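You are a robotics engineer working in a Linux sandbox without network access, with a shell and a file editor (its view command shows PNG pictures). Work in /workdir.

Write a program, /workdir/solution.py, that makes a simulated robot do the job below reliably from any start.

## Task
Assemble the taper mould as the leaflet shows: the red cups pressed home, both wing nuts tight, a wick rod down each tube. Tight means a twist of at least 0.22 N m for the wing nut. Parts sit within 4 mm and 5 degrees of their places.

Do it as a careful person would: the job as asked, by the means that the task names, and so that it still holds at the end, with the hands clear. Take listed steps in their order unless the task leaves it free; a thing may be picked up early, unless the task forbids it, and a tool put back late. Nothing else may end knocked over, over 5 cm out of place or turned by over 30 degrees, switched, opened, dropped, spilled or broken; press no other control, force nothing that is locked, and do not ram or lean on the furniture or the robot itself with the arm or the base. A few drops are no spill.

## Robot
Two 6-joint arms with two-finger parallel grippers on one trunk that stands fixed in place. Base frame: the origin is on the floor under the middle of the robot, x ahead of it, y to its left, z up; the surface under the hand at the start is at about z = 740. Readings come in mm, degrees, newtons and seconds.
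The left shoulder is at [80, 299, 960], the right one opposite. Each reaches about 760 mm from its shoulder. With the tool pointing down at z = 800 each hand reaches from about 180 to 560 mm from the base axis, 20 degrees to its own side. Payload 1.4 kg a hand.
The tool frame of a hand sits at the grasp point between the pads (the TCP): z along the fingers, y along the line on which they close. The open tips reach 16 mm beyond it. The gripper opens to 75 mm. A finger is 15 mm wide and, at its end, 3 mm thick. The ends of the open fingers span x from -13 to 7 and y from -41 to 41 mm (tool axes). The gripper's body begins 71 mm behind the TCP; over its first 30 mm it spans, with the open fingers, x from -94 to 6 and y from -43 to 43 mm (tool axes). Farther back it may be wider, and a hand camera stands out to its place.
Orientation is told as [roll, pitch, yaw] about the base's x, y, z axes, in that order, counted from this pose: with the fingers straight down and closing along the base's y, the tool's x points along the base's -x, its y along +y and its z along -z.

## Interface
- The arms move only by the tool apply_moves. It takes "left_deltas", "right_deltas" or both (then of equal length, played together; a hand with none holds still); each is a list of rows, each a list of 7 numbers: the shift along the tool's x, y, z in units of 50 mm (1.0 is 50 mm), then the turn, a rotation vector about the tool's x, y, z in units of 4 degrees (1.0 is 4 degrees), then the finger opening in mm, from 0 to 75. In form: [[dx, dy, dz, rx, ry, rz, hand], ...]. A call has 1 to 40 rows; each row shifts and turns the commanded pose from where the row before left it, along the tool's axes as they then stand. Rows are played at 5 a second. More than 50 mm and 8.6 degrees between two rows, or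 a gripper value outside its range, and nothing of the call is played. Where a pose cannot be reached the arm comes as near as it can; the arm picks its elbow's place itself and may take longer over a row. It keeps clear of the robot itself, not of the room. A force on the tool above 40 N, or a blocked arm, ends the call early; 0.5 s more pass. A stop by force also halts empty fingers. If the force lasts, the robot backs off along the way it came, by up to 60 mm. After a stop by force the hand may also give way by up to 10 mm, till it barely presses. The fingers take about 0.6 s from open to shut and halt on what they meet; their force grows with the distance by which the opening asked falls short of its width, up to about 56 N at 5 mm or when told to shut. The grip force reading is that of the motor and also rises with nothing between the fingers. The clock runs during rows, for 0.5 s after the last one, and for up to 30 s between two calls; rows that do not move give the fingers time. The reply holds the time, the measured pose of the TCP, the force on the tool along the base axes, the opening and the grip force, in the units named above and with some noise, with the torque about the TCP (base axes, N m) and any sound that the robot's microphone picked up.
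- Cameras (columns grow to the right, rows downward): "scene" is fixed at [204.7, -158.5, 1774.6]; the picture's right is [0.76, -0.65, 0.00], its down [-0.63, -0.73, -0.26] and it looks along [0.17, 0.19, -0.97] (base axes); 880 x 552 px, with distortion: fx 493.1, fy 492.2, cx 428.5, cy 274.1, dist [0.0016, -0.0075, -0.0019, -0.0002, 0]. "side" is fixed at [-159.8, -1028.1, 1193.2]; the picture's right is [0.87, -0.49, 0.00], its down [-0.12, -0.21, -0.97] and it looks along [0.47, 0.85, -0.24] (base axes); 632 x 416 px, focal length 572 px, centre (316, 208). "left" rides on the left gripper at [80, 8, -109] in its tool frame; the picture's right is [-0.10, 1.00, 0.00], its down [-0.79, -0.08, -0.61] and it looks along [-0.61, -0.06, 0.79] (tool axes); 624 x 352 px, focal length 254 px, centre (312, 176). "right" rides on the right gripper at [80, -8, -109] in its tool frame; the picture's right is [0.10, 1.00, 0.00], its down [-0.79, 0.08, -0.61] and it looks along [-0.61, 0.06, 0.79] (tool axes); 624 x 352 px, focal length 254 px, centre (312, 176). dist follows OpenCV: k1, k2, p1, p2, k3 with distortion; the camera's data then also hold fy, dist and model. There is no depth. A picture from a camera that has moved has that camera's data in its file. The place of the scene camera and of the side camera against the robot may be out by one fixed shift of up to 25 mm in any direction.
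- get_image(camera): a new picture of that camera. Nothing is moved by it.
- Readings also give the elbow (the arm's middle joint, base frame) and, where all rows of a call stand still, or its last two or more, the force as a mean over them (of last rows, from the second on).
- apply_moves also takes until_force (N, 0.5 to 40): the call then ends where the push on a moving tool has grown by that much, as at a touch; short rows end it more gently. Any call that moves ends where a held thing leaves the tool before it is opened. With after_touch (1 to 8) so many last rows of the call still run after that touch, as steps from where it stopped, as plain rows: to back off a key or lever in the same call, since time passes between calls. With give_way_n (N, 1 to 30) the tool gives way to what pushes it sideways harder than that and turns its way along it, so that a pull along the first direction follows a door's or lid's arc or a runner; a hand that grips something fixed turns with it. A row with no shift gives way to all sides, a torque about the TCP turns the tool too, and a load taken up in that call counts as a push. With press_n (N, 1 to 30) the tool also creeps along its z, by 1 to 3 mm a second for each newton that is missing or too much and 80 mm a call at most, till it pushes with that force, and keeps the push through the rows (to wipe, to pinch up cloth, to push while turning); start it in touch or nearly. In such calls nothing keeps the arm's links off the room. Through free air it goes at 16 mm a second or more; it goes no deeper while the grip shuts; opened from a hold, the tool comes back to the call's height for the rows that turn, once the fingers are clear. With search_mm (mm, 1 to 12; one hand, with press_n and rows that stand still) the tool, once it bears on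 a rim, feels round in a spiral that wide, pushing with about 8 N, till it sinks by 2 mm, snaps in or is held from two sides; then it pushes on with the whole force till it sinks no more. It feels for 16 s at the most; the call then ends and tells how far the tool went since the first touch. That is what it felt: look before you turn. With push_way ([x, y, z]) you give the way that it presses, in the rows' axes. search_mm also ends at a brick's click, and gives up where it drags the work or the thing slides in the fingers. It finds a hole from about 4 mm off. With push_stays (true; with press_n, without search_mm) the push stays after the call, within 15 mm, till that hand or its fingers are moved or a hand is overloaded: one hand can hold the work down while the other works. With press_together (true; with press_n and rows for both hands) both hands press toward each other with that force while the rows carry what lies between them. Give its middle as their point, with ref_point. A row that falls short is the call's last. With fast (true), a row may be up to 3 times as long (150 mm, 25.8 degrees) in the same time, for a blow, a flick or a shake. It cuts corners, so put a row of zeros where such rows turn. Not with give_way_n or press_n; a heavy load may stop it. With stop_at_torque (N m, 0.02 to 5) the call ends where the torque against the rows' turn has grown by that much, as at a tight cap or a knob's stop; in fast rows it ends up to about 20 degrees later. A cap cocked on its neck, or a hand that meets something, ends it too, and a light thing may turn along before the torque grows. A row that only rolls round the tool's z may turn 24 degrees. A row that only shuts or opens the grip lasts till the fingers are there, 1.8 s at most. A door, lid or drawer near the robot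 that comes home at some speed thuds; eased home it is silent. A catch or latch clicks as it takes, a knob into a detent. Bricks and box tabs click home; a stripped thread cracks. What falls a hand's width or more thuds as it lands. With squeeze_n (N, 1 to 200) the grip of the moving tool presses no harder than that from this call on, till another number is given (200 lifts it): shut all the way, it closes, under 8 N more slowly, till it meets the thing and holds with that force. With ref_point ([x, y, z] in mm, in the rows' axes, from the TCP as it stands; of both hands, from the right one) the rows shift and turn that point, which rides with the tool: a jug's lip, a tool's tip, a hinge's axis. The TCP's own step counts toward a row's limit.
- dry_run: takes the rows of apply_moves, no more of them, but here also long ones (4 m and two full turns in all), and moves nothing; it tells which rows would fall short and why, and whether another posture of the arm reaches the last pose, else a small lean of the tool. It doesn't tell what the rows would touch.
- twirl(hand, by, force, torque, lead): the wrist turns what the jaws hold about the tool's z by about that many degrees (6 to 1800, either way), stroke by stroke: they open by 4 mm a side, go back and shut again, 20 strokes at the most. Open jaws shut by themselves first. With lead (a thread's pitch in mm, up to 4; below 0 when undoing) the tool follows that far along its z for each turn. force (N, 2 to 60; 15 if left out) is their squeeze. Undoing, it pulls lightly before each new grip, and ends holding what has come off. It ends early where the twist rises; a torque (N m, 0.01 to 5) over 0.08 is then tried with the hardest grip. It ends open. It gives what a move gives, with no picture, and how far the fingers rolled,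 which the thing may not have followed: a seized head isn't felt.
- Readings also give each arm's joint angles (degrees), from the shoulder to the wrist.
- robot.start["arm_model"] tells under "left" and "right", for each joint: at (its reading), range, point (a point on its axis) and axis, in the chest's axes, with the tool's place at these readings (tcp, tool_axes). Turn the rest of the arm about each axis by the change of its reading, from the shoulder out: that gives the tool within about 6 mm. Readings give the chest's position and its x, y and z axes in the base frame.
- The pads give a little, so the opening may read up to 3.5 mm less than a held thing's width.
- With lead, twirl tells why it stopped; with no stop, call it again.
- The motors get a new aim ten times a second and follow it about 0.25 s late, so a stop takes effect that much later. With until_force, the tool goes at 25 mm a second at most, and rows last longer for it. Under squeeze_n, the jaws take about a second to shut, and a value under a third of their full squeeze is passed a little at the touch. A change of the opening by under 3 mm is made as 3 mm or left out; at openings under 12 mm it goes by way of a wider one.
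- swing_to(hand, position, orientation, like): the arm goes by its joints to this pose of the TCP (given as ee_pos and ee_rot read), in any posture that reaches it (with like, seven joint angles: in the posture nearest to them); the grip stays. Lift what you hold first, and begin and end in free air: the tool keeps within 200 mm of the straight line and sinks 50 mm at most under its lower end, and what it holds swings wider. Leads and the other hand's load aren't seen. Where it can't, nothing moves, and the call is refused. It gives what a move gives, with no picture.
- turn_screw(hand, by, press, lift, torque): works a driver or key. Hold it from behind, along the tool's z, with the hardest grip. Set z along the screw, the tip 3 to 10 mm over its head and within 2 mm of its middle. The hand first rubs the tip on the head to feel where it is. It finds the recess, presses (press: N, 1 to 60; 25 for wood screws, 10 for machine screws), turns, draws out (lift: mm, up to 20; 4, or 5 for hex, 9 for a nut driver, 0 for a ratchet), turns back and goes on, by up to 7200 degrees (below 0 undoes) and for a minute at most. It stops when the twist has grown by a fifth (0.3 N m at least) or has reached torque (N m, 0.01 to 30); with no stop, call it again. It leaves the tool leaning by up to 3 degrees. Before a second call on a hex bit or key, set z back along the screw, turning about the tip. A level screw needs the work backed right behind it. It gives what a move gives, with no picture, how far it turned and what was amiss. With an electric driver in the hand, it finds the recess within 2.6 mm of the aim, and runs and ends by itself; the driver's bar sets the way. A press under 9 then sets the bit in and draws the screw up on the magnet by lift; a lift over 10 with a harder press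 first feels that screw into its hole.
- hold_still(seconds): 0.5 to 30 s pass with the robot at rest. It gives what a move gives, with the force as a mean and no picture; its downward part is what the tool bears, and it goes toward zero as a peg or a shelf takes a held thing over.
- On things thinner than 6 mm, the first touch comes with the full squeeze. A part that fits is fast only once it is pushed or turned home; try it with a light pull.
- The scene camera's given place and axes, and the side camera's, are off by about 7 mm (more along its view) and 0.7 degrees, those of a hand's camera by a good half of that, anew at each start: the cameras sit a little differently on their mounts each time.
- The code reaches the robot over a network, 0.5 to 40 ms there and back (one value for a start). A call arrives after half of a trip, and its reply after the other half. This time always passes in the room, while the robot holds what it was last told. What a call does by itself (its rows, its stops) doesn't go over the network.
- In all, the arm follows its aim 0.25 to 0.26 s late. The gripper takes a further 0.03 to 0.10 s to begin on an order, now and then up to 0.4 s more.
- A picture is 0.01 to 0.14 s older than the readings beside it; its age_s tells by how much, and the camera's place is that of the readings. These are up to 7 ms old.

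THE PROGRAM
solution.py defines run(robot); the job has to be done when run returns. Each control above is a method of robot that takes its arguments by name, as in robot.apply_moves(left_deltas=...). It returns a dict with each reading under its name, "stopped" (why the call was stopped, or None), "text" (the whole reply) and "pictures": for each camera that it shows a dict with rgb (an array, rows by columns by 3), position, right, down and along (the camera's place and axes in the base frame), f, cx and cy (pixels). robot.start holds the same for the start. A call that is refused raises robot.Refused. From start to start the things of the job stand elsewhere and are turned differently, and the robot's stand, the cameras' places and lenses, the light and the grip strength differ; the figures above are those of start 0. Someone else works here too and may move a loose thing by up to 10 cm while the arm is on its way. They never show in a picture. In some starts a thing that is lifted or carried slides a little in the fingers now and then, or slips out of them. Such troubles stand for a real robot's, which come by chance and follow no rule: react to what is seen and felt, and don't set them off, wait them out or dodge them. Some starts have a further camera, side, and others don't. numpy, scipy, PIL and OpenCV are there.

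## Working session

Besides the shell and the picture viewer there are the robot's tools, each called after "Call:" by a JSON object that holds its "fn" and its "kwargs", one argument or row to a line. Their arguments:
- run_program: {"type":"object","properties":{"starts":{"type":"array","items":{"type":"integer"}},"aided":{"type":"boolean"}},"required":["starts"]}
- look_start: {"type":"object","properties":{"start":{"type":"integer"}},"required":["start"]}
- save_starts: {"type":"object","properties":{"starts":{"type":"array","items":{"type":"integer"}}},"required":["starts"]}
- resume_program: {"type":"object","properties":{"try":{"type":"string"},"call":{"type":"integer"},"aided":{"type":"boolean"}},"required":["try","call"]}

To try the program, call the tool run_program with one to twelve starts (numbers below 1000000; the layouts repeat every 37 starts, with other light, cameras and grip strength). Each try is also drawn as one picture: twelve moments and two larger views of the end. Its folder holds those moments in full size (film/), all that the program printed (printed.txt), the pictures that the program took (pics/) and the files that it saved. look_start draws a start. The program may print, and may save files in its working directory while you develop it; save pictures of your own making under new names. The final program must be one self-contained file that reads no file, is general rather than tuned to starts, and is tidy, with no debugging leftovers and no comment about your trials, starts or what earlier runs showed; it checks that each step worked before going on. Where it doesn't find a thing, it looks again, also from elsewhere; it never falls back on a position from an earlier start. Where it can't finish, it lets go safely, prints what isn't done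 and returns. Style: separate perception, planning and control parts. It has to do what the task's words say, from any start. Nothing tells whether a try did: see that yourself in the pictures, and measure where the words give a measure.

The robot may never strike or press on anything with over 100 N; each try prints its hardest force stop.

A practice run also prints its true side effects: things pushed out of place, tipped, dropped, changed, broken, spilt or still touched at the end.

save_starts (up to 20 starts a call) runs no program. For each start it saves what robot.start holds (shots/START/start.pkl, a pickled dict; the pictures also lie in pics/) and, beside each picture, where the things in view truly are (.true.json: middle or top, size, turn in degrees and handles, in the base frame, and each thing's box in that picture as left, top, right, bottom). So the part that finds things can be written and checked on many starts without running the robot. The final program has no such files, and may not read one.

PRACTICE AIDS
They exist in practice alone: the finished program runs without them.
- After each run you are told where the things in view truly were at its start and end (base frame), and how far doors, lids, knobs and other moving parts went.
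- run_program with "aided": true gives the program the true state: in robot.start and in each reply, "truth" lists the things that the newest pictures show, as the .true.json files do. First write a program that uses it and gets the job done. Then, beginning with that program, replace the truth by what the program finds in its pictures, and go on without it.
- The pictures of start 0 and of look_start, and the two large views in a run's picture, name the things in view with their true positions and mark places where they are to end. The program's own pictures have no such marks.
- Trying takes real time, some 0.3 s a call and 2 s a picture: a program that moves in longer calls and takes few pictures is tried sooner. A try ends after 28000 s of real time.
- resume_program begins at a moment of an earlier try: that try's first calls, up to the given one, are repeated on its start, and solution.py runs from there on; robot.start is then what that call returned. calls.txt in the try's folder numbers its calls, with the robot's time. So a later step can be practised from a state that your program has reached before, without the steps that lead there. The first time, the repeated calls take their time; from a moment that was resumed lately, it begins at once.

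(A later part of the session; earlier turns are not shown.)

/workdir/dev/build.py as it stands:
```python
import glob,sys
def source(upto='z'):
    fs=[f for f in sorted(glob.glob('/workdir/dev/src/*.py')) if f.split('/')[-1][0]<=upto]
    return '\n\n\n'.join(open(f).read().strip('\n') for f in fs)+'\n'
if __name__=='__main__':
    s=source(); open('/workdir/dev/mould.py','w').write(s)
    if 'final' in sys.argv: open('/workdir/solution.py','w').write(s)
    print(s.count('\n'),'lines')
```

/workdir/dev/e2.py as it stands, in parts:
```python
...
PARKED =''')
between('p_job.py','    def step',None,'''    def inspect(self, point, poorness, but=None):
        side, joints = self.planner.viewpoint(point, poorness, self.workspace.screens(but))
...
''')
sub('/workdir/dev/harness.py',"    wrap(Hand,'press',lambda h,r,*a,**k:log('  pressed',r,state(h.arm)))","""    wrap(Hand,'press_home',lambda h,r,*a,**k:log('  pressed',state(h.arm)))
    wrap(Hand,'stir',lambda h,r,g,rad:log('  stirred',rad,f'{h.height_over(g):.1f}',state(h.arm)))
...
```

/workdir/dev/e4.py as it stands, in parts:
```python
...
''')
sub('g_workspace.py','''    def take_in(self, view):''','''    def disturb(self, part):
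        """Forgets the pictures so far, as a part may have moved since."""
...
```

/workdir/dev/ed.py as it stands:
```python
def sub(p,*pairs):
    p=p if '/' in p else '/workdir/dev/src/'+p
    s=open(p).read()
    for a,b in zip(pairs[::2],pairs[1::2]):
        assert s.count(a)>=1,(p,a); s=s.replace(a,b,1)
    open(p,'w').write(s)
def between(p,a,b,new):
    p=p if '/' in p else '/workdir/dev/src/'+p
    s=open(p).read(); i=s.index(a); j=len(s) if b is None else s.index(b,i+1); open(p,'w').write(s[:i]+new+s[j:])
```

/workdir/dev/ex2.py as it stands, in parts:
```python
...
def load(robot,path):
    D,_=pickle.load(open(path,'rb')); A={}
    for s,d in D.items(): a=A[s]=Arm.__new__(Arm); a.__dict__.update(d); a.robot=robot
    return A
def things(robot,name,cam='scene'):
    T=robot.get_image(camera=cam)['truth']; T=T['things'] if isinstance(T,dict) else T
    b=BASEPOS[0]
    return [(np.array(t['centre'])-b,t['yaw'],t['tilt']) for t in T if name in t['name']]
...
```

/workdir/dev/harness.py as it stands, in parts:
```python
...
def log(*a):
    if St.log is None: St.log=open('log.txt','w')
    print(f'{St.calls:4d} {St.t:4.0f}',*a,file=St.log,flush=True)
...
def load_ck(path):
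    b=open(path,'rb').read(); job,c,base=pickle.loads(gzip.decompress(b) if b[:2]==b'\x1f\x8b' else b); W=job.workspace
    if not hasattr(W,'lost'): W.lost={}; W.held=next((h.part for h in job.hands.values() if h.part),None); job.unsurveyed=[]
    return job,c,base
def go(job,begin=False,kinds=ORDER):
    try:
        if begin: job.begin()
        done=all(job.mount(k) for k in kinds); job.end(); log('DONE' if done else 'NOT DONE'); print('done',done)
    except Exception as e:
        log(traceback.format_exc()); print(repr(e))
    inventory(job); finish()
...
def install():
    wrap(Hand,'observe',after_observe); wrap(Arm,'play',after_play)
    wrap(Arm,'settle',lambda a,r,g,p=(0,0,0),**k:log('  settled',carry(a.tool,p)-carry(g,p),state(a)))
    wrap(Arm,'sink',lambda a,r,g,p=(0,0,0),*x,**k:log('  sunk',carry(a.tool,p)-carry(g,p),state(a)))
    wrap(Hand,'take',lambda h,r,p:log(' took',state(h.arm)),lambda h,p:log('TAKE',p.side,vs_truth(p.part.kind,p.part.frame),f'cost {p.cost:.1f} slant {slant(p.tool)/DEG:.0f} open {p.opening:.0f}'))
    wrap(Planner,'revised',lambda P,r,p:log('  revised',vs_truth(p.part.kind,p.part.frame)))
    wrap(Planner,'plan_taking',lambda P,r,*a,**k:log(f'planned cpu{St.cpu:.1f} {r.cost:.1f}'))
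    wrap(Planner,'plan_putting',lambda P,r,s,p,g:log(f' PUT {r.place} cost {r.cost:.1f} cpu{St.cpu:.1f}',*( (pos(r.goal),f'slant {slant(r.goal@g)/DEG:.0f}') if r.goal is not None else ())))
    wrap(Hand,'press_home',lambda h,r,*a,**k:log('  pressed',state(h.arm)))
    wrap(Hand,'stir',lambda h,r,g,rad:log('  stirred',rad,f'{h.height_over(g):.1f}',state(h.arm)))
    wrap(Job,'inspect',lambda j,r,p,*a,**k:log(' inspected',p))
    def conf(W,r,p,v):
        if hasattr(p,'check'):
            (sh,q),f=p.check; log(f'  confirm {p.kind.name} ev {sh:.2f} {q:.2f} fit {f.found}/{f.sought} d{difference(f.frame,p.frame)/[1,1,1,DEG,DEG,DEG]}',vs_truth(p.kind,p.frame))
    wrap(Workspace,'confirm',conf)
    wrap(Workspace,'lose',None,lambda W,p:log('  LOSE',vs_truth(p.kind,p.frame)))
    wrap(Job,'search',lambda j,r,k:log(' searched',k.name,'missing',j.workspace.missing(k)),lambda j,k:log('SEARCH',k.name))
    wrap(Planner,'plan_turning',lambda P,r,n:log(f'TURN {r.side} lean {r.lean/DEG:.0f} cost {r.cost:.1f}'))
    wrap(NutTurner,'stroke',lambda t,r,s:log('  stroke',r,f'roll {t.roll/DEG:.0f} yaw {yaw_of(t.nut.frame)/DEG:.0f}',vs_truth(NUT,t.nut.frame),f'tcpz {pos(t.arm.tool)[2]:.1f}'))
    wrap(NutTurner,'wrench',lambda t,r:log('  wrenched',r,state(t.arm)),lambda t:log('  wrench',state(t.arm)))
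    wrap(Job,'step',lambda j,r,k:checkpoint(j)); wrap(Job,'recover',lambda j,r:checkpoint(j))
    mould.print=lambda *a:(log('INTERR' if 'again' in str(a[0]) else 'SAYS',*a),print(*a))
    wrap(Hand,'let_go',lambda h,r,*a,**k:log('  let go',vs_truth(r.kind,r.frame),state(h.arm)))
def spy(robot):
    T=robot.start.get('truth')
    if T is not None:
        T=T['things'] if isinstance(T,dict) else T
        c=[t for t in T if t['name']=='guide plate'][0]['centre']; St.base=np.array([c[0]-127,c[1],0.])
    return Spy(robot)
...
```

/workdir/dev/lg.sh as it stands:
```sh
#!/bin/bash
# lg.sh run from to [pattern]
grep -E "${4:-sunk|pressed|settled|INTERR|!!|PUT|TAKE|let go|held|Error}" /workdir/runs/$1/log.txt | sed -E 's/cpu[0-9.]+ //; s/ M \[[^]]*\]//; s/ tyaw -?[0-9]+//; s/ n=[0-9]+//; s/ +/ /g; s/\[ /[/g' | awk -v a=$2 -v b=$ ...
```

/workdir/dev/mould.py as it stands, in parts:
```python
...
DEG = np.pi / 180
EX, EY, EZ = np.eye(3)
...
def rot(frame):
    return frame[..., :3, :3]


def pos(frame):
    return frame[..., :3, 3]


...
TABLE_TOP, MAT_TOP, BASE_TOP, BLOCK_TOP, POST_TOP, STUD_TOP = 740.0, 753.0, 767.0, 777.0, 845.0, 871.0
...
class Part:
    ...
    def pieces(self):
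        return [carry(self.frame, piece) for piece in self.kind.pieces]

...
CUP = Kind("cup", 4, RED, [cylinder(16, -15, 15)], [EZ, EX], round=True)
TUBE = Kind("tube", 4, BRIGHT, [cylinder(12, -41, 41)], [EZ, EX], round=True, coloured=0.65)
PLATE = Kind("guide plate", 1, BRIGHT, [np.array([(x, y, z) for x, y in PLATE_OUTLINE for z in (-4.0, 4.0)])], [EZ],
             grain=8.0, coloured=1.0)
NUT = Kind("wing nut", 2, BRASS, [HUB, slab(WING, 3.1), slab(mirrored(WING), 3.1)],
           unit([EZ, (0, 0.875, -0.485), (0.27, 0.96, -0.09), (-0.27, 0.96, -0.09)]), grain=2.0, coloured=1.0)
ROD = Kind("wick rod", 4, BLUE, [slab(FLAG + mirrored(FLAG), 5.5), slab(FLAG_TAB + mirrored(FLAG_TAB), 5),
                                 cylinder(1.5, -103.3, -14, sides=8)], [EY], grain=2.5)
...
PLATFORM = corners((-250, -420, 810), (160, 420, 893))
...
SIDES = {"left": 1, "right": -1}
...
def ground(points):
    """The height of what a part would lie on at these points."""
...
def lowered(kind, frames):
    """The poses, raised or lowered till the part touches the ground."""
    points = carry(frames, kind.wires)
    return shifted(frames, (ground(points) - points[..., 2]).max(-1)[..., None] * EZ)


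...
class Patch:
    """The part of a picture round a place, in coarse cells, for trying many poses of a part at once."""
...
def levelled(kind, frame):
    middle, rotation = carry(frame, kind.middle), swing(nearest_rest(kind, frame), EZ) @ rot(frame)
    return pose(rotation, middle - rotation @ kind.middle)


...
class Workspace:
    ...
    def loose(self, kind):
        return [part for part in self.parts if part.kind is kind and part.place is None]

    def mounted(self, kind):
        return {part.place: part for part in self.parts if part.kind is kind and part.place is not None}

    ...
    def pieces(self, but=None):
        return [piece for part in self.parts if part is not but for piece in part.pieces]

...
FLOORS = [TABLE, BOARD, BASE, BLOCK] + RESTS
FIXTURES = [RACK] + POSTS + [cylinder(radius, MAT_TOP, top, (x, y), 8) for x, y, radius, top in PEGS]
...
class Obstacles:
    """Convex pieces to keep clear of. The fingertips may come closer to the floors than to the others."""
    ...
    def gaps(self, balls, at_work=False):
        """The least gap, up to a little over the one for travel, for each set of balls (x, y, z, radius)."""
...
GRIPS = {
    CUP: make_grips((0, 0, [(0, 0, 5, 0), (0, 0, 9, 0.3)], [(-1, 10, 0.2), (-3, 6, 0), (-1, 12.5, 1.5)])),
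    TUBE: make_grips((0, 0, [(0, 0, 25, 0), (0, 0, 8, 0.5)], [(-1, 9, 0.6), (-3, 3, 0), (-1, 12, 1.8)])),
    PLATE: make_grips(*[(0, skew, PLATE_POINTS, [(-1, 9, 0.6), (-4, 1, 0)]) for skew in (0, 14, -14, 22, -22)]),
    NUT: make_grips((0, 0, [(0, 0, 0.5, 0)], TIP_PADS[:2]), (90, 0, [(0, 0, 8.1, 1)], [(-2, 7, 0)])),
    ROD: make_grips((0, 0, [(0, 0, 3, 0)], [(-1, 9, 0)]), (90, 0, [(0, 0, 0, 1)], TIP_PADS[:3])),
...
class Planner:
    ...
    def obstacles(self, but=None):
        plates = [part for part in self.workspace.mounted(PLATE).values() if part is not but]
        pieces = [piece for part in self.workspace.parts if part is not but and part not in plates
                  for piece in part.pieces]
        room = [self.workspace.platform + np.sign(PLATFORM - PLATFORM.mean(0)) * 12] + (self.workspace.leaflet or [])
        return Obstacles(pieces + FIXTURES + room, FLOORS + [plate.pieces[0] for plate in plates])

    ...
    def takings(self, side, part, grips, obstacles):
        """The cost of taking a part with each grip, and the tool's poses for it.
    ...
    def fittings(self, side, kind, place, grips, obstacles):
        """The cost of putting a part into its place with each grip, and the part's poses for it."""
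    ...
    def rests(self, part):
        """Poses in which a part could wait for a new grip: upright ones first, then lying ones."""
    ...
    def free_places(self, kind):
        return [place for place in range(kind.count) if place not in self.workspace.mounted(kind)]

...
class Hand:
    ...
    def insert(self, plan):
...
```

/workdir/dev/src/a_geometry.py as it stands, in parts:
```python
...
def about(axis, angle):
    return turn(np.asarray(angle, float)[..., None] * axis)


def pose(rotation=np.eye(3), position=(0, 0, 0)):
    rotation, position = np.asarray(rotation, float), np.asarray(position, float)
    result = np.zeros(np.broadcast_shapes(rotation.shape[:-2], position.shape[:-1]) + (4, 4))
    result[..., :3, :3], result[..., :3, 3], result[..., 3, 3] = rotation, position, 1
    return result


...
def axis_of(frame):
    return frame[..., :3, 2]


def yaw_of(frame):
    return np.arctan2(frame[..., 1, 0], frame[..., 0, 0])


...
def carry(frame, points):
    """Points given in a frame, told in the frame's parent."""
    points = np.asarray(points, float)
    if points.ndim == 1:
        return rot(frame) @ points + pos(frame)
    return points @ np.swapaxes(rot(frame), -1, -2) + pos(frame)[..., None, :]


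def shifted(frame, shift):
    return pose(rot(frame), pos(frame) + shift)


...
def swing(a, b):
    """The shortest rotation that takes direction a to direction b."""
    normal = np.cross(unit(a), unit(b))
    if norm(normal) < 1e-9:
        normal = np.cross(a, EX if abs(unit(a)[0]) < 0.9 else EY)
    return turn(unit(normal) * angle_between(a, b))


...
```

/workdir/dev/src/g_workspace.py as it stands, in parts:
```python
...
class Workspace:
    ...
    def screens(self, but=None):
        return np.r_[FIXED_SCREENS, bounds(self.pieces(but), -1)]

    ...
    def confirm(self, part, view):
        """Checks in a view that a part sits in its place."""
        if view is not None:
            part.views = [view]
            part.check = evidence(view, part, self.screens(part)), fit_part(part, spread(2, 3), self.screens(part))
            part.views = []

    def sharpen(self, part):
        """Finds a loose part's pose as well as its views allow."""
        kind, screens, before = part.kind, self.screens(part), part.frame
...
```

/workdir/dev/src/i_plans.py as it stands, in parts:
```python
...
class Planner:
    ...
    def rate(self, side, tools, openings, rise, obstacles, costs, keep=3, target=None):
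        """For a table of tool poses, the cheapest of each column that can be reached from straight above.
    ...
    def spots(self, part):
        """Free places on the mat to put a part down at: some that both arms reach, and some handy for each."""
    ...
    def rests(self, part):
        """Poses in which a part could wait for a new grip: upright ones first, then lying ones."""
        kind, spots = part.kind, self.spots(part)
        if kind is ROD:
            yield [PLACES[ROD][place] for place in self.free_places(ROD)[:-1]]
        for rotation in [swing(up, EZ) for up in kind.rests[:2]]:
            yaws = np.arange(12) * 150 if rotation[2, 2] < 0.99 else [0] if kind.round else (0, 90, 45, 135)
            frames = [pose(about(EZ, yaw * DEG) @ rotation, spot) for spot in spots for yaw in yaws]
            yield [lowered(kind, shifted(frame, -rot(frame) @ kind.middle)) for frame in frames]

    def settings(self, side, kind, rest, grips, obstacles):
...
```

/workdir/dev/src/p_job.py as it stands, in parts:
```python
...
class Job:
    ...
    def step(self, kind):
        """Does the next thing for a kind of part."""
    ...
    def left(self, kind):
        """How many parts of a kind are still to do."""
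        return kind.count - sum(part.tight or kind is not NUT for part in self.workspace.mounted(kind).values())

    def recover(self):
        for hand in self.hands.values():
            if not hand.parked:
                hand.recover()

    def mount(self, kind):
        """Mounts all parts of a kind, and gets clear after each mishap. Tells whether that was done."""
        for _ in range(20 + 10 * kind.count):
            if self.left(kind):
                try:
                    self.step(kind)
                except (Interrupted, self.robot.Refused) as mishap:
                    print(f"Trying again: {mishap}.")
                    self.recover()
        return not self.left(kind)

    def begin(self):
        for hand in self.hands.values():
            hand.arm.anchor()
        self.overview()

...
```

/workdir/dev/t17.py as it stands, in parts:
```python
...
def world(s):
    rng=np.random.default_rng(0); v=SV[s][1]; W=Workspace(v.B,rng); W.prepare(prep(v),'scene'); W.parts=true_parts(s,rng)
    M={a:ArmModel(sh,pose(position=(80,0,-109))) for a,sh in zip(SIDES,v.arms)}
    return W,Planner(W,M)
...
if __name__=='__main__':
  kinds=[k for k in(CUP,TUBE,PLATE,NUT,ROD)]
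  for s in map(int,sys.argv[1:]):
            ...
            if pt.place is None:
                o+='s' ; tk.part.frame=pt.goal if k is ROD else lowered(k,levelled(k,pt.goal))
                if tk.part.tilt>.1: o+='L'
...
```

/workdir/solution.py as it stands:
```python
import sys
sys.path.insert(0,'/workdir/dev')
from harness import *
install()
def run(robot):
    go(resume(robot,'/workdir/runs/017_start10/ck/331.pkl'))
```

```bash
cd /workdir; W=200 dev/lg.sh 021_start10 0 9999 "sunk|INTERR|!!|PUT|TAKE|TURN|stroke|wrench|confirm|Error|SEARCH|LOSE|DONE|File"
```

```text
 331 661 PUT 0 cost 0.1 [0. -132. 866.] slant 8
 341 679 sunk [0.8 0.8 4.6] tcp [-0.6 -132.2 881.1] sl 8 F [1.3 -0.4 -0.1] w 36.8 g 21
 344 682 confirm wing nut ev 1.00 0.69 fit 60/67 d[0.3 0.3 -0.8 -0.2 1.4 0.9] nut [0. -132. 871.] tilt 0 err [0. 0. 0.] ttilt 0
 344 682 TURN right lean 0 cost 0.6
 349 694 sunk [0.5 -0.2 1.2] tcp [1.7 -134.4 881. ] sl 15 F [0.8 -0.6 0.7] w 51.7 g 0
 352 705 stroke False roll -90 yaw 116 nut [0. -132. 870.4] tilt 0 err [0. 0. 0.4] ttilt 0 tcpz 879.5
 356 722 stroke False roll -90 yaw -63 nut [0. -132. 869.8] tilt 0 err [0. 0. -0.2] ttilt 0 tcpz 879.4
 360 738 stroke False roll -90 yaw 116 nut [0. -132. 869.2] tilt 0 err [0. 0. 0.2] ttilt 0 tcpz 878.7
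 364 755 stroke False roll -90 yaw -64 nut [0. -132. 868.5] tilt 0 err [0. 0. -0.5] ttilt 0 tcpz 877.6
 368 771 stroke False roll -90 yaw 116 nut [0. -132. 867.9] tilt 0 err [0. 0. -0.1] ttilt 0 tcpz 878.0
 372 788 stroke False roll -90 yaw -64 nut [0. -132. 867.3] tilt 0 err [0. 0. 0.3] ttilt 0 tcpz 876.9
 376 806 stroke False roll -90 yaw 116 nut [0. -132. 866.7] tilt 0 err [0. 0. -0.3] ttilt 0 tcpz 876.7
 380 823 stroke False roll -90 yaw -64 nut [0. -132. 866.] tilt 0 err [0. 0. 0.] ttilt 0 tcpz 876.1
 384 840 stroke False roll -90 yaw 116 nut [0. -132. 865.4] tilt 0 err [0. 0. 0.4] ttilt 0 tcpz 875.4
 388 856 stroke False roll -90 yaw -64 nut [0. -132. 864.8] tilt 0 err [0. 0. -0.2] ttilt 0 tcpz 875.3
 392 872 stroke False roll -90 yaw 116 nut [0. -132. 864.2] tilt 0 err [0. 0. 0.2] ttilt 0 tcpz 874.7
 396 889 stroke False roll -90 yaw -64 nut [0. -132. 863.5] tilt 0 err [0. 0. -0.5] ttilt 0 tcpz 874.3
 399 900 !! stopped in row 7 (right hand): the torque grew by the amount asked; the commanded pose is now the measured one
 399 900 wrench tcp [-0.6 -132.6 873.7] sl 15 F [-1.6 0.4 -0.6] w 14.0 g 21
 405 907 wrenched True tcp [-0.1 -133.9 873.9] sl 15 F [-0.1 0. 2.4] w 13.7 g 56
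 406 908 stroke True roll 47 yaw -104 nut [0. -132. 863.4] tilt 0 err [0. 0. 0.4] ttilt 0 tcpz 872.9
 408 910 confirm wing nut ev 0.99 0.35 fit 23/57 d[0.1 0.3 0.8 -1. -1.4 0.1] nut [0. -132. 863.3] tilt 0 err [0. 0. 0.3] ttilt 0
 408 910 TAKE right nut [43.9 -260.2 759.8] tilt 116 err [-0.1 -0.2 -0.2] ttilt 119 cost 24.2 slant 8 open 54
 415 922 sunk [2.1 0.8 4.4] tcp [47.4 -262.8 769.4] sl 8 F [-0.1 0.2 2.3] w 54.7 g 0
 418 926 PUT None cost 23.2 [-118.7 -27.8 762.4] slant 10
 422 936 sunk [-1.2 -1.1 1.8] tcp [-123.8 -35.3 769.9] sl 10 F [-0.1 -1.1 1. ] w 36.9 g 22
 424 938 TAKE right nut [-122.2 -32.7 759.9] tilt 119 err [-0.2 -0.7 -0.1] ttilt 119 cost 14.1 slant 48 open 54
 432 953 sunk [1.8 1.4 3.6] tcp [-126. -42. 767.8] sl 52 F [0.8 0.6 1.1] w 54.0 g 0
 435 957 PUT None cost 12.8 [-120.9 -29.1 761.4] slant 44
 439 968 sunk [-0.1 -0.4 2.5] tcp [-125.8 -24.7 775.4] sl 45 F [-0.6 -0.9 1.8] w 36.8 g 21
 442 978 TAKE left nut [-119.8 -30.4 763.4] tilt 0 err [1.2 -1.4 0.4] ttilt 0 cost 1.2 slant 8 open 54
 450 994 sunk [0.1 -0.8 2.2] tcp [-122.2 -28.1 769.9] sl 5 F [-0.1 0.6 -0.1] w 53.8 g 0
 453 997 PUT 1 cost 0.1 [0. 132. 866.] slant 8
 461 1013 sunk [0.9 -0.2 1.7] tcp [-0.3 132.1 878.6] sl 8 F [-0.7 -0.7 -0.6] w 36.8 g 21
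 464 1016 confirm wing nut ev 1.00 0.81 fit 58/66 d[-0.1 0. -0.6 -0.6 1.6 -1.3] nut [0. 132. 871.] tilt 0 err [0. 0. 0.] ttilt 0
 464 1016 TURN left lean 0 cost 0.6
 469 1027 sunk [0.1 -0.7 0.3] tcp [-0.6 128.9 880.1] sl 15 F [-0.1 1.5 -0.2] w 51.7 g 0
 472 1038 stroke False roll -90 yaw 71 nut [0. 132. 870.4] tilt 0 err [0. 0. 0.4] ttilt 0 tcpz 880.0
 476 1056 stroke False roll -90 yaw -109 nut [0. 132. 869.8] tilt 0 err [0. 0. -0.2] ttilt 0 tcpz 877.8
 480 1073 stroke False roll -90 yaw 71 nut [0. 132. 869.2] tilt 0 err [0. 0. 0.2] ttilt 0 tcpz 878.5
 484 1090 stroke False roll -90 yaw -110 nut [0. 132. 868.5] tilt 0 err [0. 0. -0.5] ttilt 0 tcpz 876.5
 488 1107 stroke False roll -90 yaw 71 nut [0. 132. 867.9] tilt 0 err [0. 0. -0.1] ttilt 0 tcpz 877.8
 492 1123 stroke False roll -90 yaw -110 nut [0. 132. 867.3] tilt 0 err [0. 0. 0.3] ttilt 0 tcpz 876.6
 496 1140 stroke False roll -90 yaw 71 nut [0. 132. 866.7] tilt 0 err [0. 0. -0.3] ttilt 0 tcpz 876.3
 500 1157 stroke False roll -90 yaw -110 nut [0. 132. 866.] tilt 0 err [0. 0. 0.] ttilt 0 tcpz 875.7
 504 1174 stroke False roll -90 yaw 71 nut [0. 132. 865.4] tilt 0 err [0. 0. 0.4] ttilt 0 tcpz 875.0
 508 1190 stroke False roll -90 yaw -109 nut [0. 132. 864.8] tilt 0 err [0. 0. -0.2] ttilt 0 tcpz 874.2
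 512 1207 stroke False roll -90 yaw 71 nut [0. 132. 864.2] tilt 0 err [0. 0. 0.2] ttilt 0 tcpz 873.3
 516 1224 stroke False roll -90 yaw -110 nut [0. 132. 863.5] tilt 0 err [0. 0. -0.5] ttilt 0 tcpz 873.0
 519 1235 !! stopped in row 6 (left hand): the torque grew by the amount asked; the commanded pose is now the measured one
 519 1235 wrench tcp [-1.6 130.2 873. ] sl 15 F [-0.5 0.3 1.3] w 13.8 g 23
 525 1242 wrenched True tcp [-1.8 132.2 873.2] sl 15 F [-1.5 0.6 -0.3] w 13.7 g 56
 526 1243 stroke True roll 47 yaw -150 nut [0. 132. 863.4] tilt 0 err [0. 0. 0.4] ttilt 0 tcpz 873.0
 528 1244 confirm wing nut ev 0.98 0.49 fit 17/52 d[-0.6 -0.5 0.5 -0.5 0.2 0.4] nut [0. 132. 863.3] tilt 0 err [0. 0. 0.3] ttilt 0
 531 1256 INTERR Trying again: no way to take a wick rod.
 536 1266 INTERR Trying again: no way to take a wick rod.
 540 1272 INTERR Trying again: no way to take a wick rod.
 544 1278 INTERR Trying again: no way to take a wick rod.
 548 1284 INTERR Trying again: no way to take a wick rod.
 552 1294 INTERR Trying again: no way to take a wick rod.
 556 1300 INTERR Trying again: no way to take a wick rod.
 560 1306 INTERR Trying again: no way to take a wick rod.
 564 1314 INTERR Trying again: no way to take a wick rod.
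 568 1321 INTERR Trying again: no way to take a wick rod.
 572 1332 INTERR Trying again: no way to take a wick rod.
 576 1338 INTERR Trying again: no way to take a wick rod.
 580 1343 INTERR Trying again: no way to take a wick rod.
 584 1349 INTERR Trying again: no way to take a wick rod.
 588 1356 INTERR Trying again: no way to take a wick rod.
 592 1368 INTERR Trying again: no way to take a wick rod.
 596 1378 INTERR Trying again: no way to take a wick rod.
 600 1384 INTERR Trying again: no way to take a wick rod.
 604 1392 INTERR Trying again: no way to take a wick rod.
 608 1401 INTERR Trying again: no way to take a wick rod.
 612 1407 INTERR Trying again: no way to take a wick rod.
 616 1414 INTERR Trying again: no way to take a wick rod.
 620 1422 INTERR Trying again: no way to take a wick rod.
 624 1429 INTERR Trying again: no way to take a wick rod.
 628 1436 INTERR Trying again: no way to take a wick rod.
 632 1443 INTERR Trying again: no way to take a wick rod.
 636 1450 INTERR Trying again: no way to take a wick rod.
 640 1458 INTERR Trying again: no way to take a wick rod.
 644 1467 LOSE rod [152.7 -345.7 755.7] tilt 90
 644 1467 INTERR Trying again: no way to take a wick rod.
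 648 1476 INTERR Trying again: no way to take a wick rod.
 652 1483 INTERR Trying again: no way to take a wick rod.
 656 1491 INTERR Trying again: no way to take a wick rod.
 660 1497 INTERR Trying again: no way to take a wick rod.
 664 1506 INTERR Trying again: no way to take a wick rod.
 668 1514 INTERR Trying again: no way to take a wick rod.
 672 1521 INTERR Trying again: no way to take a wick rod.
 676 1528 INTERR Trying again: no way to take a wick rod.
 680 1536 INTERR Trying again: no way to take a wick rod.
 684 1546 INTERR Trying again: no way to take a wick rod.
 688 1554 INTERR Trying again: no way to take a wick rod.
 692 1561 INTERR Trying again: no way to take a wick rod.
 696 1573 INTERR Trying again: no way to take a wick rod.
 700 1580 INTERR Trying again: no way to take a wick rod.
 704 1589 INTERR Trying again: no way to take a wick rod.
 708 1597 INTERR Trying again: no way to take a wick rod.
 712 1604 LOSE rod [85.1 -284.7 800.8] tilt 90
 712 1604 INTERR Trying again: no way to take a wick rod.
 716 1611 INTERR Trying again: no way to take a wick rod.
 720 1617 INTERR Trying again: no way to take a wick rod.
 724 1623 INTERR Trying again: no way to take a wick rod.
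 728 1630 INTERR Trying again: no way to take a wick rod.
 732 1639 INTERR Trying again: no way to take a wick rod.
 736 1645 INTERR Trying again: no way to take a wick rod.
 740 1651 INTERR Trying again: no way to take a wick rod.
 744 1656 INTERR Trying again: no way to take a wick rod.
 748 1663 INTERR Trying again: no way to take a wick rod.
 752 1669 INTERR Trying again: no way to take a wick rod.
 756 1677 INTERR Trying again: no way to take a wick rod.
 760 1683 INTERR Trying again: no way to take a wick rod.
 764 1689 INTERR Trying again: no way to take a wick rod.
 768 1694 INTERR Trying again: no way to take a wick rod.
 771 1703 NOT DONE
```

```bash
cd /workdir/dev; sed -i "s/mould.print=lambda \*a:(log('INTERR' if 'again' in str(a\[0\]) else 'SAYS',\*a),print(\*a))/mould.print=lambda *a:log('INTERR' if 'again' in str(a[0]) else 'SAYS',*a)/" harness.py; cat > t30.py <<'EOF'
from harness import *
job,_,_=load_ck(sys.argv[1]); W,P=job.workspace,job.planner
for p in W.parts: print(p.kind.name,p.place,pos(p.frame),round(p.tilt/DEG),round(yaw_of(p.frame)/DEG))
ob=P.obstacles()
for side in SIDES:
    for pl in range(4):
        c,g=P.fittings(side,ROD,pl,GRIPS[ROD],ob); print(side,pl,c.min())
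    for p in W.loose(ROD):
        c,t=P.takings(side,p,GRIPS[ROD],P.obstacles(but=p)); print(side,pos(p.frame),c.min())
EOF
python3 t30.py ../runs/021_start10/ck/528.pkl
```

```text
wick rod None [ -96.  -320.   856.3] 0 90
wick rod None [ -26.  -320.   856.3] 0 80
wick rod None [  44.  -320.   856.3] 0 80
wick rod None [ 116.  -320.   856.3] 0 90
cup 2 [  0.  26. 782.] 0 -30
cup 0 [  0. -78. 782.] 0 75
cup 3 [  0.  78. 782.] 0 -60
cup 1 [  0. -26. 782.] 0 -45
tube 3 [  0.  78. 826.] 0 -30
tube 2 [  0.  26. 826.] 0 -30
tube 1 [  0. -26. 826.] 0 -30
tube 0 [  0. -78. 826.] 0 -45
guide plate 0 [  0.   0. 849.] 0 -90
wing nut 0 [   0.  -132.   858.3] 0 -104
wing nut 1 [  0.  132.  858.3] 0 -150
left 0 inf
left 1 inf
left 2 inf
left 3 inf
left [ -96.  -320.   856.3] 1.862062739630083
left [ -26.  -320.   856.3] 2.9086004782682955
left [  44.  -320.   856.3] inf
left [ 116.  -320.   856.3] inf
right 0 inf
right 1 inf
right 2 inf
right 3 inf
right [ -96.  -320.   856.3] 0.45009083932883154
right [ -26.  -320.   856.3] 0.3905603032055681
right [  44.  -320.   856.3] 0.4446851064460715
right [ 116.  -320.   856.3] 1.3545417058990445
```

```bash
cd /workdir/dev; python3 - <<'EOF'
from ed import *
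between('i_plans.py',"        plates = [part for part in self.workspace.mounted(PLATE)","    def rate(self",'''        """All but one part. Once the guide plate is on, it and the tubes are as firm as a floor."""
        parts = [part for part in self.workspace.parts if part is not but]
        firm = [part for part in parts if part.place is not None and part.kind in (PLATE, TUBE)
                and self.workspace.mounted(PLATE)]
        room = [self.workspace.platform + np.sign(PLATFORM - PLATFORM.mean(0)) * 12] + (self.workspace.leaflet or [])
        return Obstacles([piece for part in parts if part not in firm for piece in part.pieces] + FIXTURES + room,
                         FLOORS + [part.pieces[0] for part in firm])

''')
EOF
python3 build.py; (python3 t17.py $(seq 0 18) > ../tmp/o1 2>&1 &  python3 t17.py $(seq 19 36) > ../tmp/o2 2>&1; wait); cat ../tmp/o1 ../tmp/o2 | cut -c1-330
```

```text
2382 lines
0 [460  30] C: r0>0 l0>0 l38>53 l36>31sL l40>53 T: l8>8 l8>8 l15>15 l23>23 P: r26>26 sk14 off0 N: r0>0sL r48>45s l8>8 r36>46s r0>0 R: r45>45 r30>30 r23>23 r15>15 8s
1 [510  30] C: l8>8 l15>15 l23>23 l30>30 T: l8>8 l15>15 l23>23 l30>30 P: l22>22 sk22 off33s l23>23 sk0 off30 N: r0>0sL r48>45s l8>8 r24>24sL l48>45s r15>15 R: l53>53 r53>53 r38>38 r38>38 9s
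2 [460 -20] C: r0>0 l0>0 l15>15 l23>23 T: l8>8 l15>15 l23>23 l15>15sL r37>53 P: r26>26 sk14 off0 N: r12>51s r0>0 r48>38sL l48>45s l8>8 R: r30>30 r23>23 r15>15 r30>30 9s
3 [510 -20] C: l8>8 l15>15 l23>23 l40>53 T: l8>8 r15>15 l8>8sL l52>38 l8>8sL r40>53 P: l47>47 sk14 off34s l22>23 sk0 off0 N: r44>43s l8>8 r48>44s r8>8 R: r53>53 r38>38 r30>30 r38>38 12s
4 [510 -20] C: r8>8 l15>15 l30>30 l49>49sL r0>58s r23>23 T: l15>15 l23>23 r30>30 l38>38 P: r47>47 sk14 off64s r30>30 sk0 off30 N: r0>0sL r48>45s l15>15 FAIL[([46, -247], 119)] R: r45>45 r38>38 r30>30 r38>38 11s
5 [ 460 -120] C: r0>0 r0>0 r0>0 l15>15 T: r0>0 l23>23 l38>53 FAIL[([214, 395], 90)] P: r20>20 sk14 off1 N: r40>42s r0>0 r8>8sL r48>45s l15>15 R: r23>23 r15>15 r15>15 r30>30 9s
6 [ 510 -120] C: r8>8 l30>30 r30>30 l45>45 T: r8>8 l23>23 l30>30 l45>45 P: r33>33 sk14 off1 N: r4>4sL r48>45s r8>8 r48>44s l23>23 R: r30>30 r23>23 r23>23 r38>38 7s
7 [510  80] C: l0>0 l8>8 l15>15 l30>58s r15>15 T: l8>8 l15>15 l15>15 l30>30 P: l47>47 sk14 off34s l23>23 sk0 off15 N: l48>45s r15>15 r12>2sL r48>45s l8>8 R: l53>53 r53>53 r45>45 r38>38 10s
8 [460 -20] C: r0>0 l8>8 l38>38sL l15>56s r0>0 l27>48s r8>8 T: l8>8 r8>8 l15>15 l30>30 P: r26>26 sk14 off0 N: r27>35s l8>8 r0>0sL r4>4sL r4>4sL r4>4sL r4>4sL r4>4sL r4>4sL r4>4sL R: r38>38 r30>30 r23>23 r30>30 17s
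9 [510 -70] C: l15>15 l38>38 l38>38 r15>49s r8>8 T: r15>15 l23>23 l38>38 l30>30 P: r22>22 sk22 off3s r23>23 sk0 off90 N: r48>45s r8>8 r24>24sL r48>45s l23>23 R: r38>38 r30>30 r23>23 r38>38 10s
10 [460  30] C: l0>0 r8>8 l0>0 l23>23 T: l8>8 l8>8 r15>15 l15>15 P: l33>33 sk14 off1 N: r8>8sL l48>45s r8>8 r8>8sL r48>45s l8>8 R: l53>53 r38>38 r30>30 r30>30 8s
11 [410 -20] C: r0>0 l0>0 l8>8 l8>8 T: l0>0 l15>15 l38>53 l38>53 P: r23>23 sk0 off0 N: r0>0sL l48>34s l8>8 r17>18sL r48>45s r0>0 R: r23>23 r15>15 r15>15 r8>8 11s
12 [ 510 -120] C: r0>0 r0>0 l38>38 l45>45 T: r15>15 l30>30 r38>38 l53>53 P: r22>22 sk22 off57 N: r48>45s r8>8 r20>0sL l48>45s r23>23 R: r30>30 r23>23 r30>30 r45>45 7s
13 [510 -20] C: l15>15 l23>23 l38>38 l23>48s r15>15 T: r15>15 l15>15 l23>23 l0>0sL r37>53 P: FAIL[([127, 0], 0)] N: r4>47s l15>15 r12>12sL r48>45s r15>15 R: r53>53 r45>45 r38>38 r45>45 11s
14 [510  30] C: l0>0 l8>8 l15>15 l30>30 T: l8>8 l15>15 l8>8sL l52>38 l15>15sL r37>53 P: l40>40 sk14 off32s l22>23 sk0 off15 N: r48>36s l8>8 r12>12sL r48>45s r8>8 R: r53>53 r38>38 r30>30 r30>30 12s
15 [460 -20] C: l8>8 r15>15 l8>8 l30>30 T: l23>23 l38>53 l8>8sL l52>38 l33>60s r15>15 P: r40>40 sk14 off2s r23>23 sk0 off15 N: r8>8sL r48>45s l8>8 r40>6sL l48>45s r8>8 R: r45>45 r30>30 r23>23 r30>30 13s
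16 [460  30] C: l0>0 l8>8 l8>8 l23>23 T: l0>0 l8>8 l15>15 l38>53 P: l26>26 sk14 off0 N: r0>0sL r48>45s l8>8 r12>12sL r48>45s r8>8 R: l45>45 r45>45 r38>38 r30>30 7s
17 [510 -70] C: r0>0 r23>23 l23>23 l38>38 T: r8>8 l23>23 l38>38 l30>30 P: r22>22 sk22 off3s r23>23 sk0 off90 N: r48>45s r8>8 r24>24sL l48>45s l23>23 R: r38>38 r30>30 r23>23 r38>38 8s
18 [510  30] C: l8>8 l15>15 l15>15 l27>57s r15>15 T: l8>8 l15>15 l23>23 l30>30 P: l22>22 sk22 off33s l23>23 sk0 off30 N: r8>8sL r48>45s l8>8 r0>0sL r48>45s r15>15 R: l53>53 r53>53 r38>38 r38>38 10s
19 [ 460 -120] C: r0>0 r0>0 l15>15 l45>45 T: r23>23 l23>23 l30>30 l40>53 P: r20>20 sk14 off1 N: r36>36sL l48>45s r8>8 r48>14sL l48>45s l15>15 R: r23>23 r15>15 r15>15 r30>30 8s
20 [510 -70] C: r0>0 l15>15 l23>23 l45>45sL r40>53 T: r15>15 r15>15 l23>23 l38>53 P: r33>33 sk14 off1 N: r48>45s l15>15 r40>0sL r48>45s r8>8 R: r38>38 r30>30 r23>23 r38>38 9s
21 [410  30] C: l0>0 l8>8 l8>8 l27>48s r8>8 T: l0>0 r0>0 l0>0 l8>8 P: l30>30 sk0 off0 N: r8>8sL l48>34s l8>8 r16>3sL l48>28s r0>0 R: r38>38 r23>23 r15>15 r15>15 11s
22 [460  30] C: l0>0 l8>8 l23>23 l15>21sL r38>53 T: l8>8 l8>8 l15>15 l15>21sL r38>53 P: l33>33 sk14 off1 N: r12>12sL l48>45s r8>8 r0>0sL r48>45s l8>8 R: r45>45 r38>38 r23>23 r30>30 13s
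23 [510 -70] C: l15>15 l23>23 r23>23 l38>38 T: r15>15 l23>23 l38>38 l8>8sL r37>53 P: r22>22 sk22 off57 N: r36>46s l15>15 r17>45s r8>8 R: r38>38 r30>30 r23>23 r38>38 8s
24 [510  80] C: l8>8 l8>8 l0>0 l30>50s l30>30 T: l15>15 l15>15 l38>38 l38>53 P: l22>22 sk22 off33s l23>23 sk0 off15 N: r17>17sL l48>45s l8>8 FAIL[([89, -269], 119)] R: l45>45 r45>45s l38>38 r53>53 r45>45 10s
25 [410 -70] C: l0>0 r0>0 l8>8 l38>40sL l23>35s l23>23 T: l0>0 l8>8 l15>15 FAIL[([-191, 185], 90)] P: r15>15 sk0 off0 N: r12>12sL r48>39s l0>0 r16>16sL l48>45s r0>0 R: r23>23 r15>15 r8>8 r8>8 16s
26 [510  30] C: l8>8 l15>15 l8>8 l23>22s r8>8 T: l15>15 l15>15 l23>23 l8>8sL r37>53 P: l47>47 sk14 off34s l22>23 sk0 off15 N: r36>49s l8>8 r48>44s r8>8 R: r53>53 r45>45 r38>38 r38>38 13s
27 [ 460 -120] C: r0>0 l15>15 l30>30 r30>30 T: r0>0 l15>15 l30>30 l23>23sL l38>53 P: r23>23 sk0 off30 N: r33>31s r0>0 r24>24sL l48>45s r15>15 R: r23>23 r15>15 r15>15 r30>30 8s
28 [510 -70] C: r0>0 r0>0 r15>15 l23>23 T: l23>23 l30>30 l40>53 l8>8sL r37>53 P: r33>33 sk14 off1 N: r28>28sL l48>45s r8>8 r0>0sL r48>45s l15>15 R: r30>30 r23>23 r23>23 r38>38 9s
29 [510 -20] C: l8>8 l40>53 l27>48s r8>8 l40>38sL l8>56s l15>15 T: l8>8 l15>15 l23>23 l8>8sL r37>53 P: r40>40 sk14 off32s r23>23 sk0 off15 N: r8>47s l8>8 r8>8sL r48>45s r8>8 R: r45>45 r38>38 r30>30 r30>30 15s
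30 [ 460 -120] C: r0>0 l15>15 r30>30 l53>53 T: r0>0 l23>23 l30>30 r23>27sL r38>53 P: r23>23 sk0 off0 N: r48>45s r0>0 r20>2sL r48>45s l15>15 R: r23>23 r15>15 r15>15 r30>30 10s
31 [410 -70] C: l0>0 r0>0 l0>0 r29>50s r8>8 T: r0>0 l0>0 l8>8 l23>23 P: r23>23 sk0 off0 N: r4>4sL l48>45s l0>0 r24>14sL r48>45s r0>0 R: r23>23 r15>15 r15>15 r8>8 15s
32 [510 -70] C: r8>8 r23>23 l23>23 l38>38 T: l23>23 l38>38 l45>45 l53>53 P: r22>22 sk22 off33s r22>23 sk0 off15 N: r0>0sL r48>45s r8>8 FAIL[([121, -249], 119)] R: r38>38 r30>30 r30>30 r45>45 8s
33 [510  30] C: l8>8 l15>15 l23>23 l38>38 T: l15>15 l23>23 l23>23 FAIL[([219, 254], 90)] P: l22>22 sk22 off63s l30>30 sk0 off89 N: r36>41s l8>8 l44>34sL r48>45s r15>15 R: r53>53 r45>45 r38>38 r38>38 9s
34 [510  80] C: l8>8 l15>15 l15>15 l30>30 T: l15>15 l15>15 l23>23 l30>30 P: l22>22 sk22 off63s l23>23 sk0 off30 N: r24>24sL l4>4sL l4>4sL l4>4sL l4>4sL l4>4sL l4>4sL l4>4sL l4>4sL l4>4sL R: l53>53 r38>38s l38>38 r45>45 r45>45 11s
35 [460 -20] C: r0>0 l0>0 r8>8 l15>15sL l52>38 T: l8>8 l15>15 l23>23 l30>30 P: r26>26 sk14 off0 N: r44>49s r8>8 r0>0sL l48>45s l8>8 R: r30>30 r23>23 r15>15 r23>23 8s
36 [460  30] C: l0>0 l0>0 l8>8 l41>57s r8>8 T: l8>8 l8>8 l15>15 l30>30 P: l33>33 sk14 off1 N: r8>47s l8>8 r28>28sL l48>45s r8>8 R: l53>53 r45>45 r38>38 r30>30 9s
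```

```bash
cd /workdir/dev; python3 - <<'EOF'
from ed import *
sub('i_plans.py',
"""            yield [lowered(kind, shifted(frame, -rot(frame) @ kind.middle)) for frame in frames]
""",
"""            frames = lowered(kind, shifted(np.array(frames), -rot(np.array(frames)) @ kind.middle)) if frames else []
            yield [frame for frame in frames if self.has_room(kind, frame, others)]

    @staticmethod
    def has_room(kind, frame, others):
        \"\"\"Whether a part with this pose lies on the mat alone, clear of other things.\"\"\"
        points = carry(frame, kind.wires)
        return (ground(points) == MAT_TOP).all() and others.gaps(np.c_[points, np.zeros(len(points))]) > 8
""",
"        kind, spots = part.kind, self.spots(part)\n","        kind, spots, others = part.kind, self.spots(part), Obstacles(self.workspace.pieces(part) + FIXTURES, [])\n")
sub('g_workspace.py',"""            part.views = [view]
""","""            part.views = [view]
            if part.kind in (NUT, ROD):
                frames = part.frame @ pose(about(EZ, np.arange(-40, 41, 4) * DEG))
                scores = Patch(view, part.kind, part.middle, self.screens(part)).scores(frames)
                part.frame = frames[(scores - 0.2 * abs(np.arange(-10, 11))).argmax()]
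""")
between('p_job.py',"    def mount(self, kind):","    def begin(self):",'''    def mount(self, kind):
        """Mounts all parts of a kind, and gets clear after each mishap. Tells whether that was done."""
        steps, mishaps = 0, 0
        while self.left(kind) and steps < 20 + 10 * kind.count and mishaps < 8 + 2 * kind.count:
            steps += 1
            try:
                self.step(kind)
            except (Interrupted, self.robot.Refused) as mishap:
                print(f"Trying again: {mishap}.")
                mishaps += 1
                self.recover()
        return not self.left(kind)

''')
sub('/workdir/dev/harness.py',"log(f'  confirm {p.kind.name} ev","log(f'  confirm {p.kind.name} yaw {yaw_of(f.frame)/DEG:.0f} ev")
EOF
python3 build.py; sed -i 's/^  kinds=\[k for k in(CUP,TUBE,PLATE,NUT,ROD)\]/  kinds=[k for k in(CUP,TUBE,PLATE,NUT,ROD)]; only=os.environ.get("K")/; s/^        o+=. .+k.name.split()\[-1\]\[0\].upper()+.:.; n=0/        o+=" "+k.name.split()[-1][0].upper()+":"; n=0\n        if only and o[-2] not in only:\n            for p,i in zip(W.loose(k),P.free_places(k)): p.frame=PLACES[k][i]; p.place=i/' t17.py; python3 - <<'EOF'
from ed import *
sub('/workdir/dev/t17.py',"o+='s' ; tk.part.frame=pt.goal if k is ROD else lowered(k,levelled(k,pt.goal))",
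"""o+='s'; f=pt.goal
                if k is PLATE: o+=str(pos(f)[:2].astype(int))+str(round(yaw_of(f)/DEG))
                if k in(NUT,CUP) and axis_of(f)[2]>.7: f=pose(swing(axis_of(f),EZ)@rot(f),pos(f))
                tk.part.frame=pt.goal if k is ROD and axis_of(f)[2]>.7 else lowered(k,levelled(k,f))""")
EOF
K=P python3 t17.py 1 3 4 7 9 14 15 17 18 24 26 29 32 33 34; cd ..; cat > solution.py <<'EOF'
import sys
sys.path.insert(0,'/workdir/dev')
from harness import *
install()
def run(robot):
    go(Job(spy(robot)),True)
EOF
cp solution.py dev/full.py; python3 - <<'EOF'
import pickle,sys,numpy as np
sys.path.insert(0,'/workdir/dev'); from harness import *
R=pickle.load(open('/workdir/runs/015_start10/rec.pkl','rb'))
for r in R:
    if 235<r[0]<284: print(r[0],r[2][0],r[6],r[7]*100,r[8],pos(r[9])[2].round(),end=' | ')
EOF
```

```text
2395 lines
1 [510  30] C: T: P: FAIL[([127, 0], 0)] N: R: 0s
3 [510 -20] C: T: P: FAIL[([127, 0], 0)] N: R: 0s
4 [510 -20] C: T: P: FAIL[([127, 0], 0)] N: R: 0s
7 [510  80] C: T: P: FAIL[([127, 0], 0)] N: R: 0s
9 [510 -70] C: T: P: FAIL[([127, 0], 0)] N: R: 0s
14 [510  30] C: T: P: FAIL[([127, 0], 0)] N: R: 0s
15 [460 -20] C: T: P: FAIL[([127, 0], 0)] N: R: 0s
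17 [510 -70] C: T: P: FAIL[([127, 0], 0)] N: R: 0s
18 [510  30] C: T: P: FAIL[([127, 0], 0)] N: R: 0s
24 [510  80] C: T: P: FAIL[([127, 0], 0)] N: R: 0s
26 [510  30] C: T: P: FAIL[([127, 0], 0)] N: R: 0s
29 [510 -20] C: T: P: FAIL[([127, 0], 0)] N: R: 0s
32 [510 -70] C: T: P: FAIL[([127, 0], 0)] N: R: 0s
33 [510  30] C: T: P: FAIL[([127, 0], 0)] N: R: 0s
34 [510  80] C: T: P: FAIL[([127, 0], 0)] N: R: 0s
236 l [-1.3  1.1 -0.4] [3. 2. 2.] 34.2 857.0 | 237 l [ 0.1  0.3 -0.3] [-2. -2. -2.] 34.2 889.0 | 239 l [-3.5  0.1 -0.6] [ 2. -1. -3.] 60.2 856.0 | 241 l [ 3.2 -0.5 -0.7] [2. 1. 2.] 60.2 804.0 | 243 l [-0.4 -0.5 -0.8] [ 1. -2. -2.] 60.2 795.0 | 244 l [ 0.6 -0.1 -1. ] [-2.  3.  0.] 60.2 795.0 | 245 l [-1.2  0.4 -0.2] [2. 1. 2.] 60.2 771.0 | 246 l [-0.9  1.   0.1] [4. 2. 2.] 43.7 772.0 | 248 l [ 1.9 -0.7 -2. ] [4. 0. 0.] 43.7 795.0 | 249 l [ 0.7  0.4 -1.1] [ 0. -1. -1.] 43.7 879.0 | 251 l [ 0.3 -0.1 -1. ] [5. 1. 2.] 43.7 879.0 | 252 l [-0.3 -0.2 -1.6] [ 2. -1.  2.] 43.7 878.0 | 253 l [-0.4 -0.4 -2.5] [ 6. -2.  0.] 43.7 878.0 | 254 l [ 0.6  0.1 -0.9] [6. 1. 0.] 43.7 879.0 | 256 l [ 0.5 -0.3 -1.1] [4. 2. 3.] 43.7 880.0 | 257 l [-0.4  0.2 -0.3] [ 2. -3. -3.] 43.7 881.0 | 258 l [-0.8 -0.3 -0.6] [ 3. -1.  1.] 43.7 882.0 | 259 l [-0.9  0.1 -1.3] [3. 1. 0.] 43.7 882.0 | 261 l [0.1 0.4 0.7] [-6. -2.  2.] 43.7 877.0 | 262 l [-1.2 -0.9 -1.5] [ 4. -1. -1.] 43.7 876.0 | 263 l [0.2 0.5 1.1] [ -2.   7. -11.] 43.7 875.0 | 264 l [-0.8 -0.1 -0.8] [  6.   0. -11.] 43.7 875.0 | 265 l [-0.2  0.1 -0.2] [  5.   2. -13.] 43.7 874.0 | 266 l [-1.8  0.5 -0.4] [ 2. -4. -4.] 43.7 876.0 | 267 l [ 0.8  0.1 -1.1] [12. -2.  1.] 43.7 875.0 | 268 l [-0.6  0.6 -1.2] [ 5.  1. -1.] 43.7 875.0 | 269 l [-0.4  0.7 -0.1] [-1.  2.  2.] 43.7 873.0 | 270 l [ 0.4 -0.1 -1.8] [ 5. -2. -1.] 43.7 909.0 | 271 l [ 0.3 -0.3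 -1.2] [ 3.  4. -2.] 43.7 891.0 | 273 l [ 0.9  0.1 -1.5] [ 6. -1.  1.] 43.7 888.0 | 274 l [ 0.6  0.6 -0.8] [ 2. -4.  3.] 43.7 884.0 | 275 l [-1.7 -0.1 -1.4] [ 6. -4.  0.] 43.7 883.0 | 276 l [ 0.1  0.6 -1.1] [ 6. -3.  1.] 43.7 882.0 | 278 l [-1.3  1.8 -0.2] [-10.  -2. -14.] 43.7 872.0 | 279 l [-1.3 -0.4 -1.4] [3. 4. 1.] 43.7 868.0 | 280 l [-1.4  0.4 -1.4] [ 5.  0. -7.] 43.7 866.0 | 281 l [-1.9  0.7  0.5] [21.  2.  5.] 43.7 851.0 | 282 l [-0.1  0.3  0.2] [2. 4. 0.] 53.7 852.0 | 283 l [-0.3 -0.3 -0.2] [-1.  0. -1.] 53.7 884.0 | 
```

```bash
cd /workdir/dev; cat > t31.py <<'EOF'
from t17 import *
s=int(sys.argv[1]); W,P=world(s)
for k in (CUP,TUBE):
    for p,i in zip(W.loose(k),P.free_places(k)): p.frame=PLACES[k][i]; p.place=i
p=W.loose(PLATE)[0]; ob=P.obstacles(but=p)
print(np.array(P.spots(p))[:,:2].tolist())
for R in P.rests(p): print([(pos(f)[:2].astype(int).tolist(),round(yaw_of(f)/DEG)) for f in R])
f=lowered(PLATE,pose(about(EZ,np.pi/2),(-100,0,760))); print(pos(f), np.unique(ground(carry(f,PLATE.wires))), PLATE.wires.min(0),PLATE.wires.max(0))
for side in SIDES:
    c,t=P.takings(side,p,GRIPS[PLATE],ob); print(side,np.isfinite(c).sum(),c.min())
EOF
python3 t31.py 1
```

```text
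[[-120.0, -45.0], [-120.0, 30.0], [-120.0, -120.0], [-90.0, -75.0], [-60.0, 225.0], [-105.0, -165.0], [-90.0, -15.0], [-105.0, 75.0], [-105.0, -210.0]]
[([-120, -44], 90), ([-120, 30], 90), ([-120, -119], 90), ([-90, -74], 90), ([-90, -14], 90), ([-105, 75], 90)]
[-100.    0.  757.] [753.] [-150.  -22.   -4.] [150.  22.   4.]
left 3 7.309362091231462
right 0 inf
```

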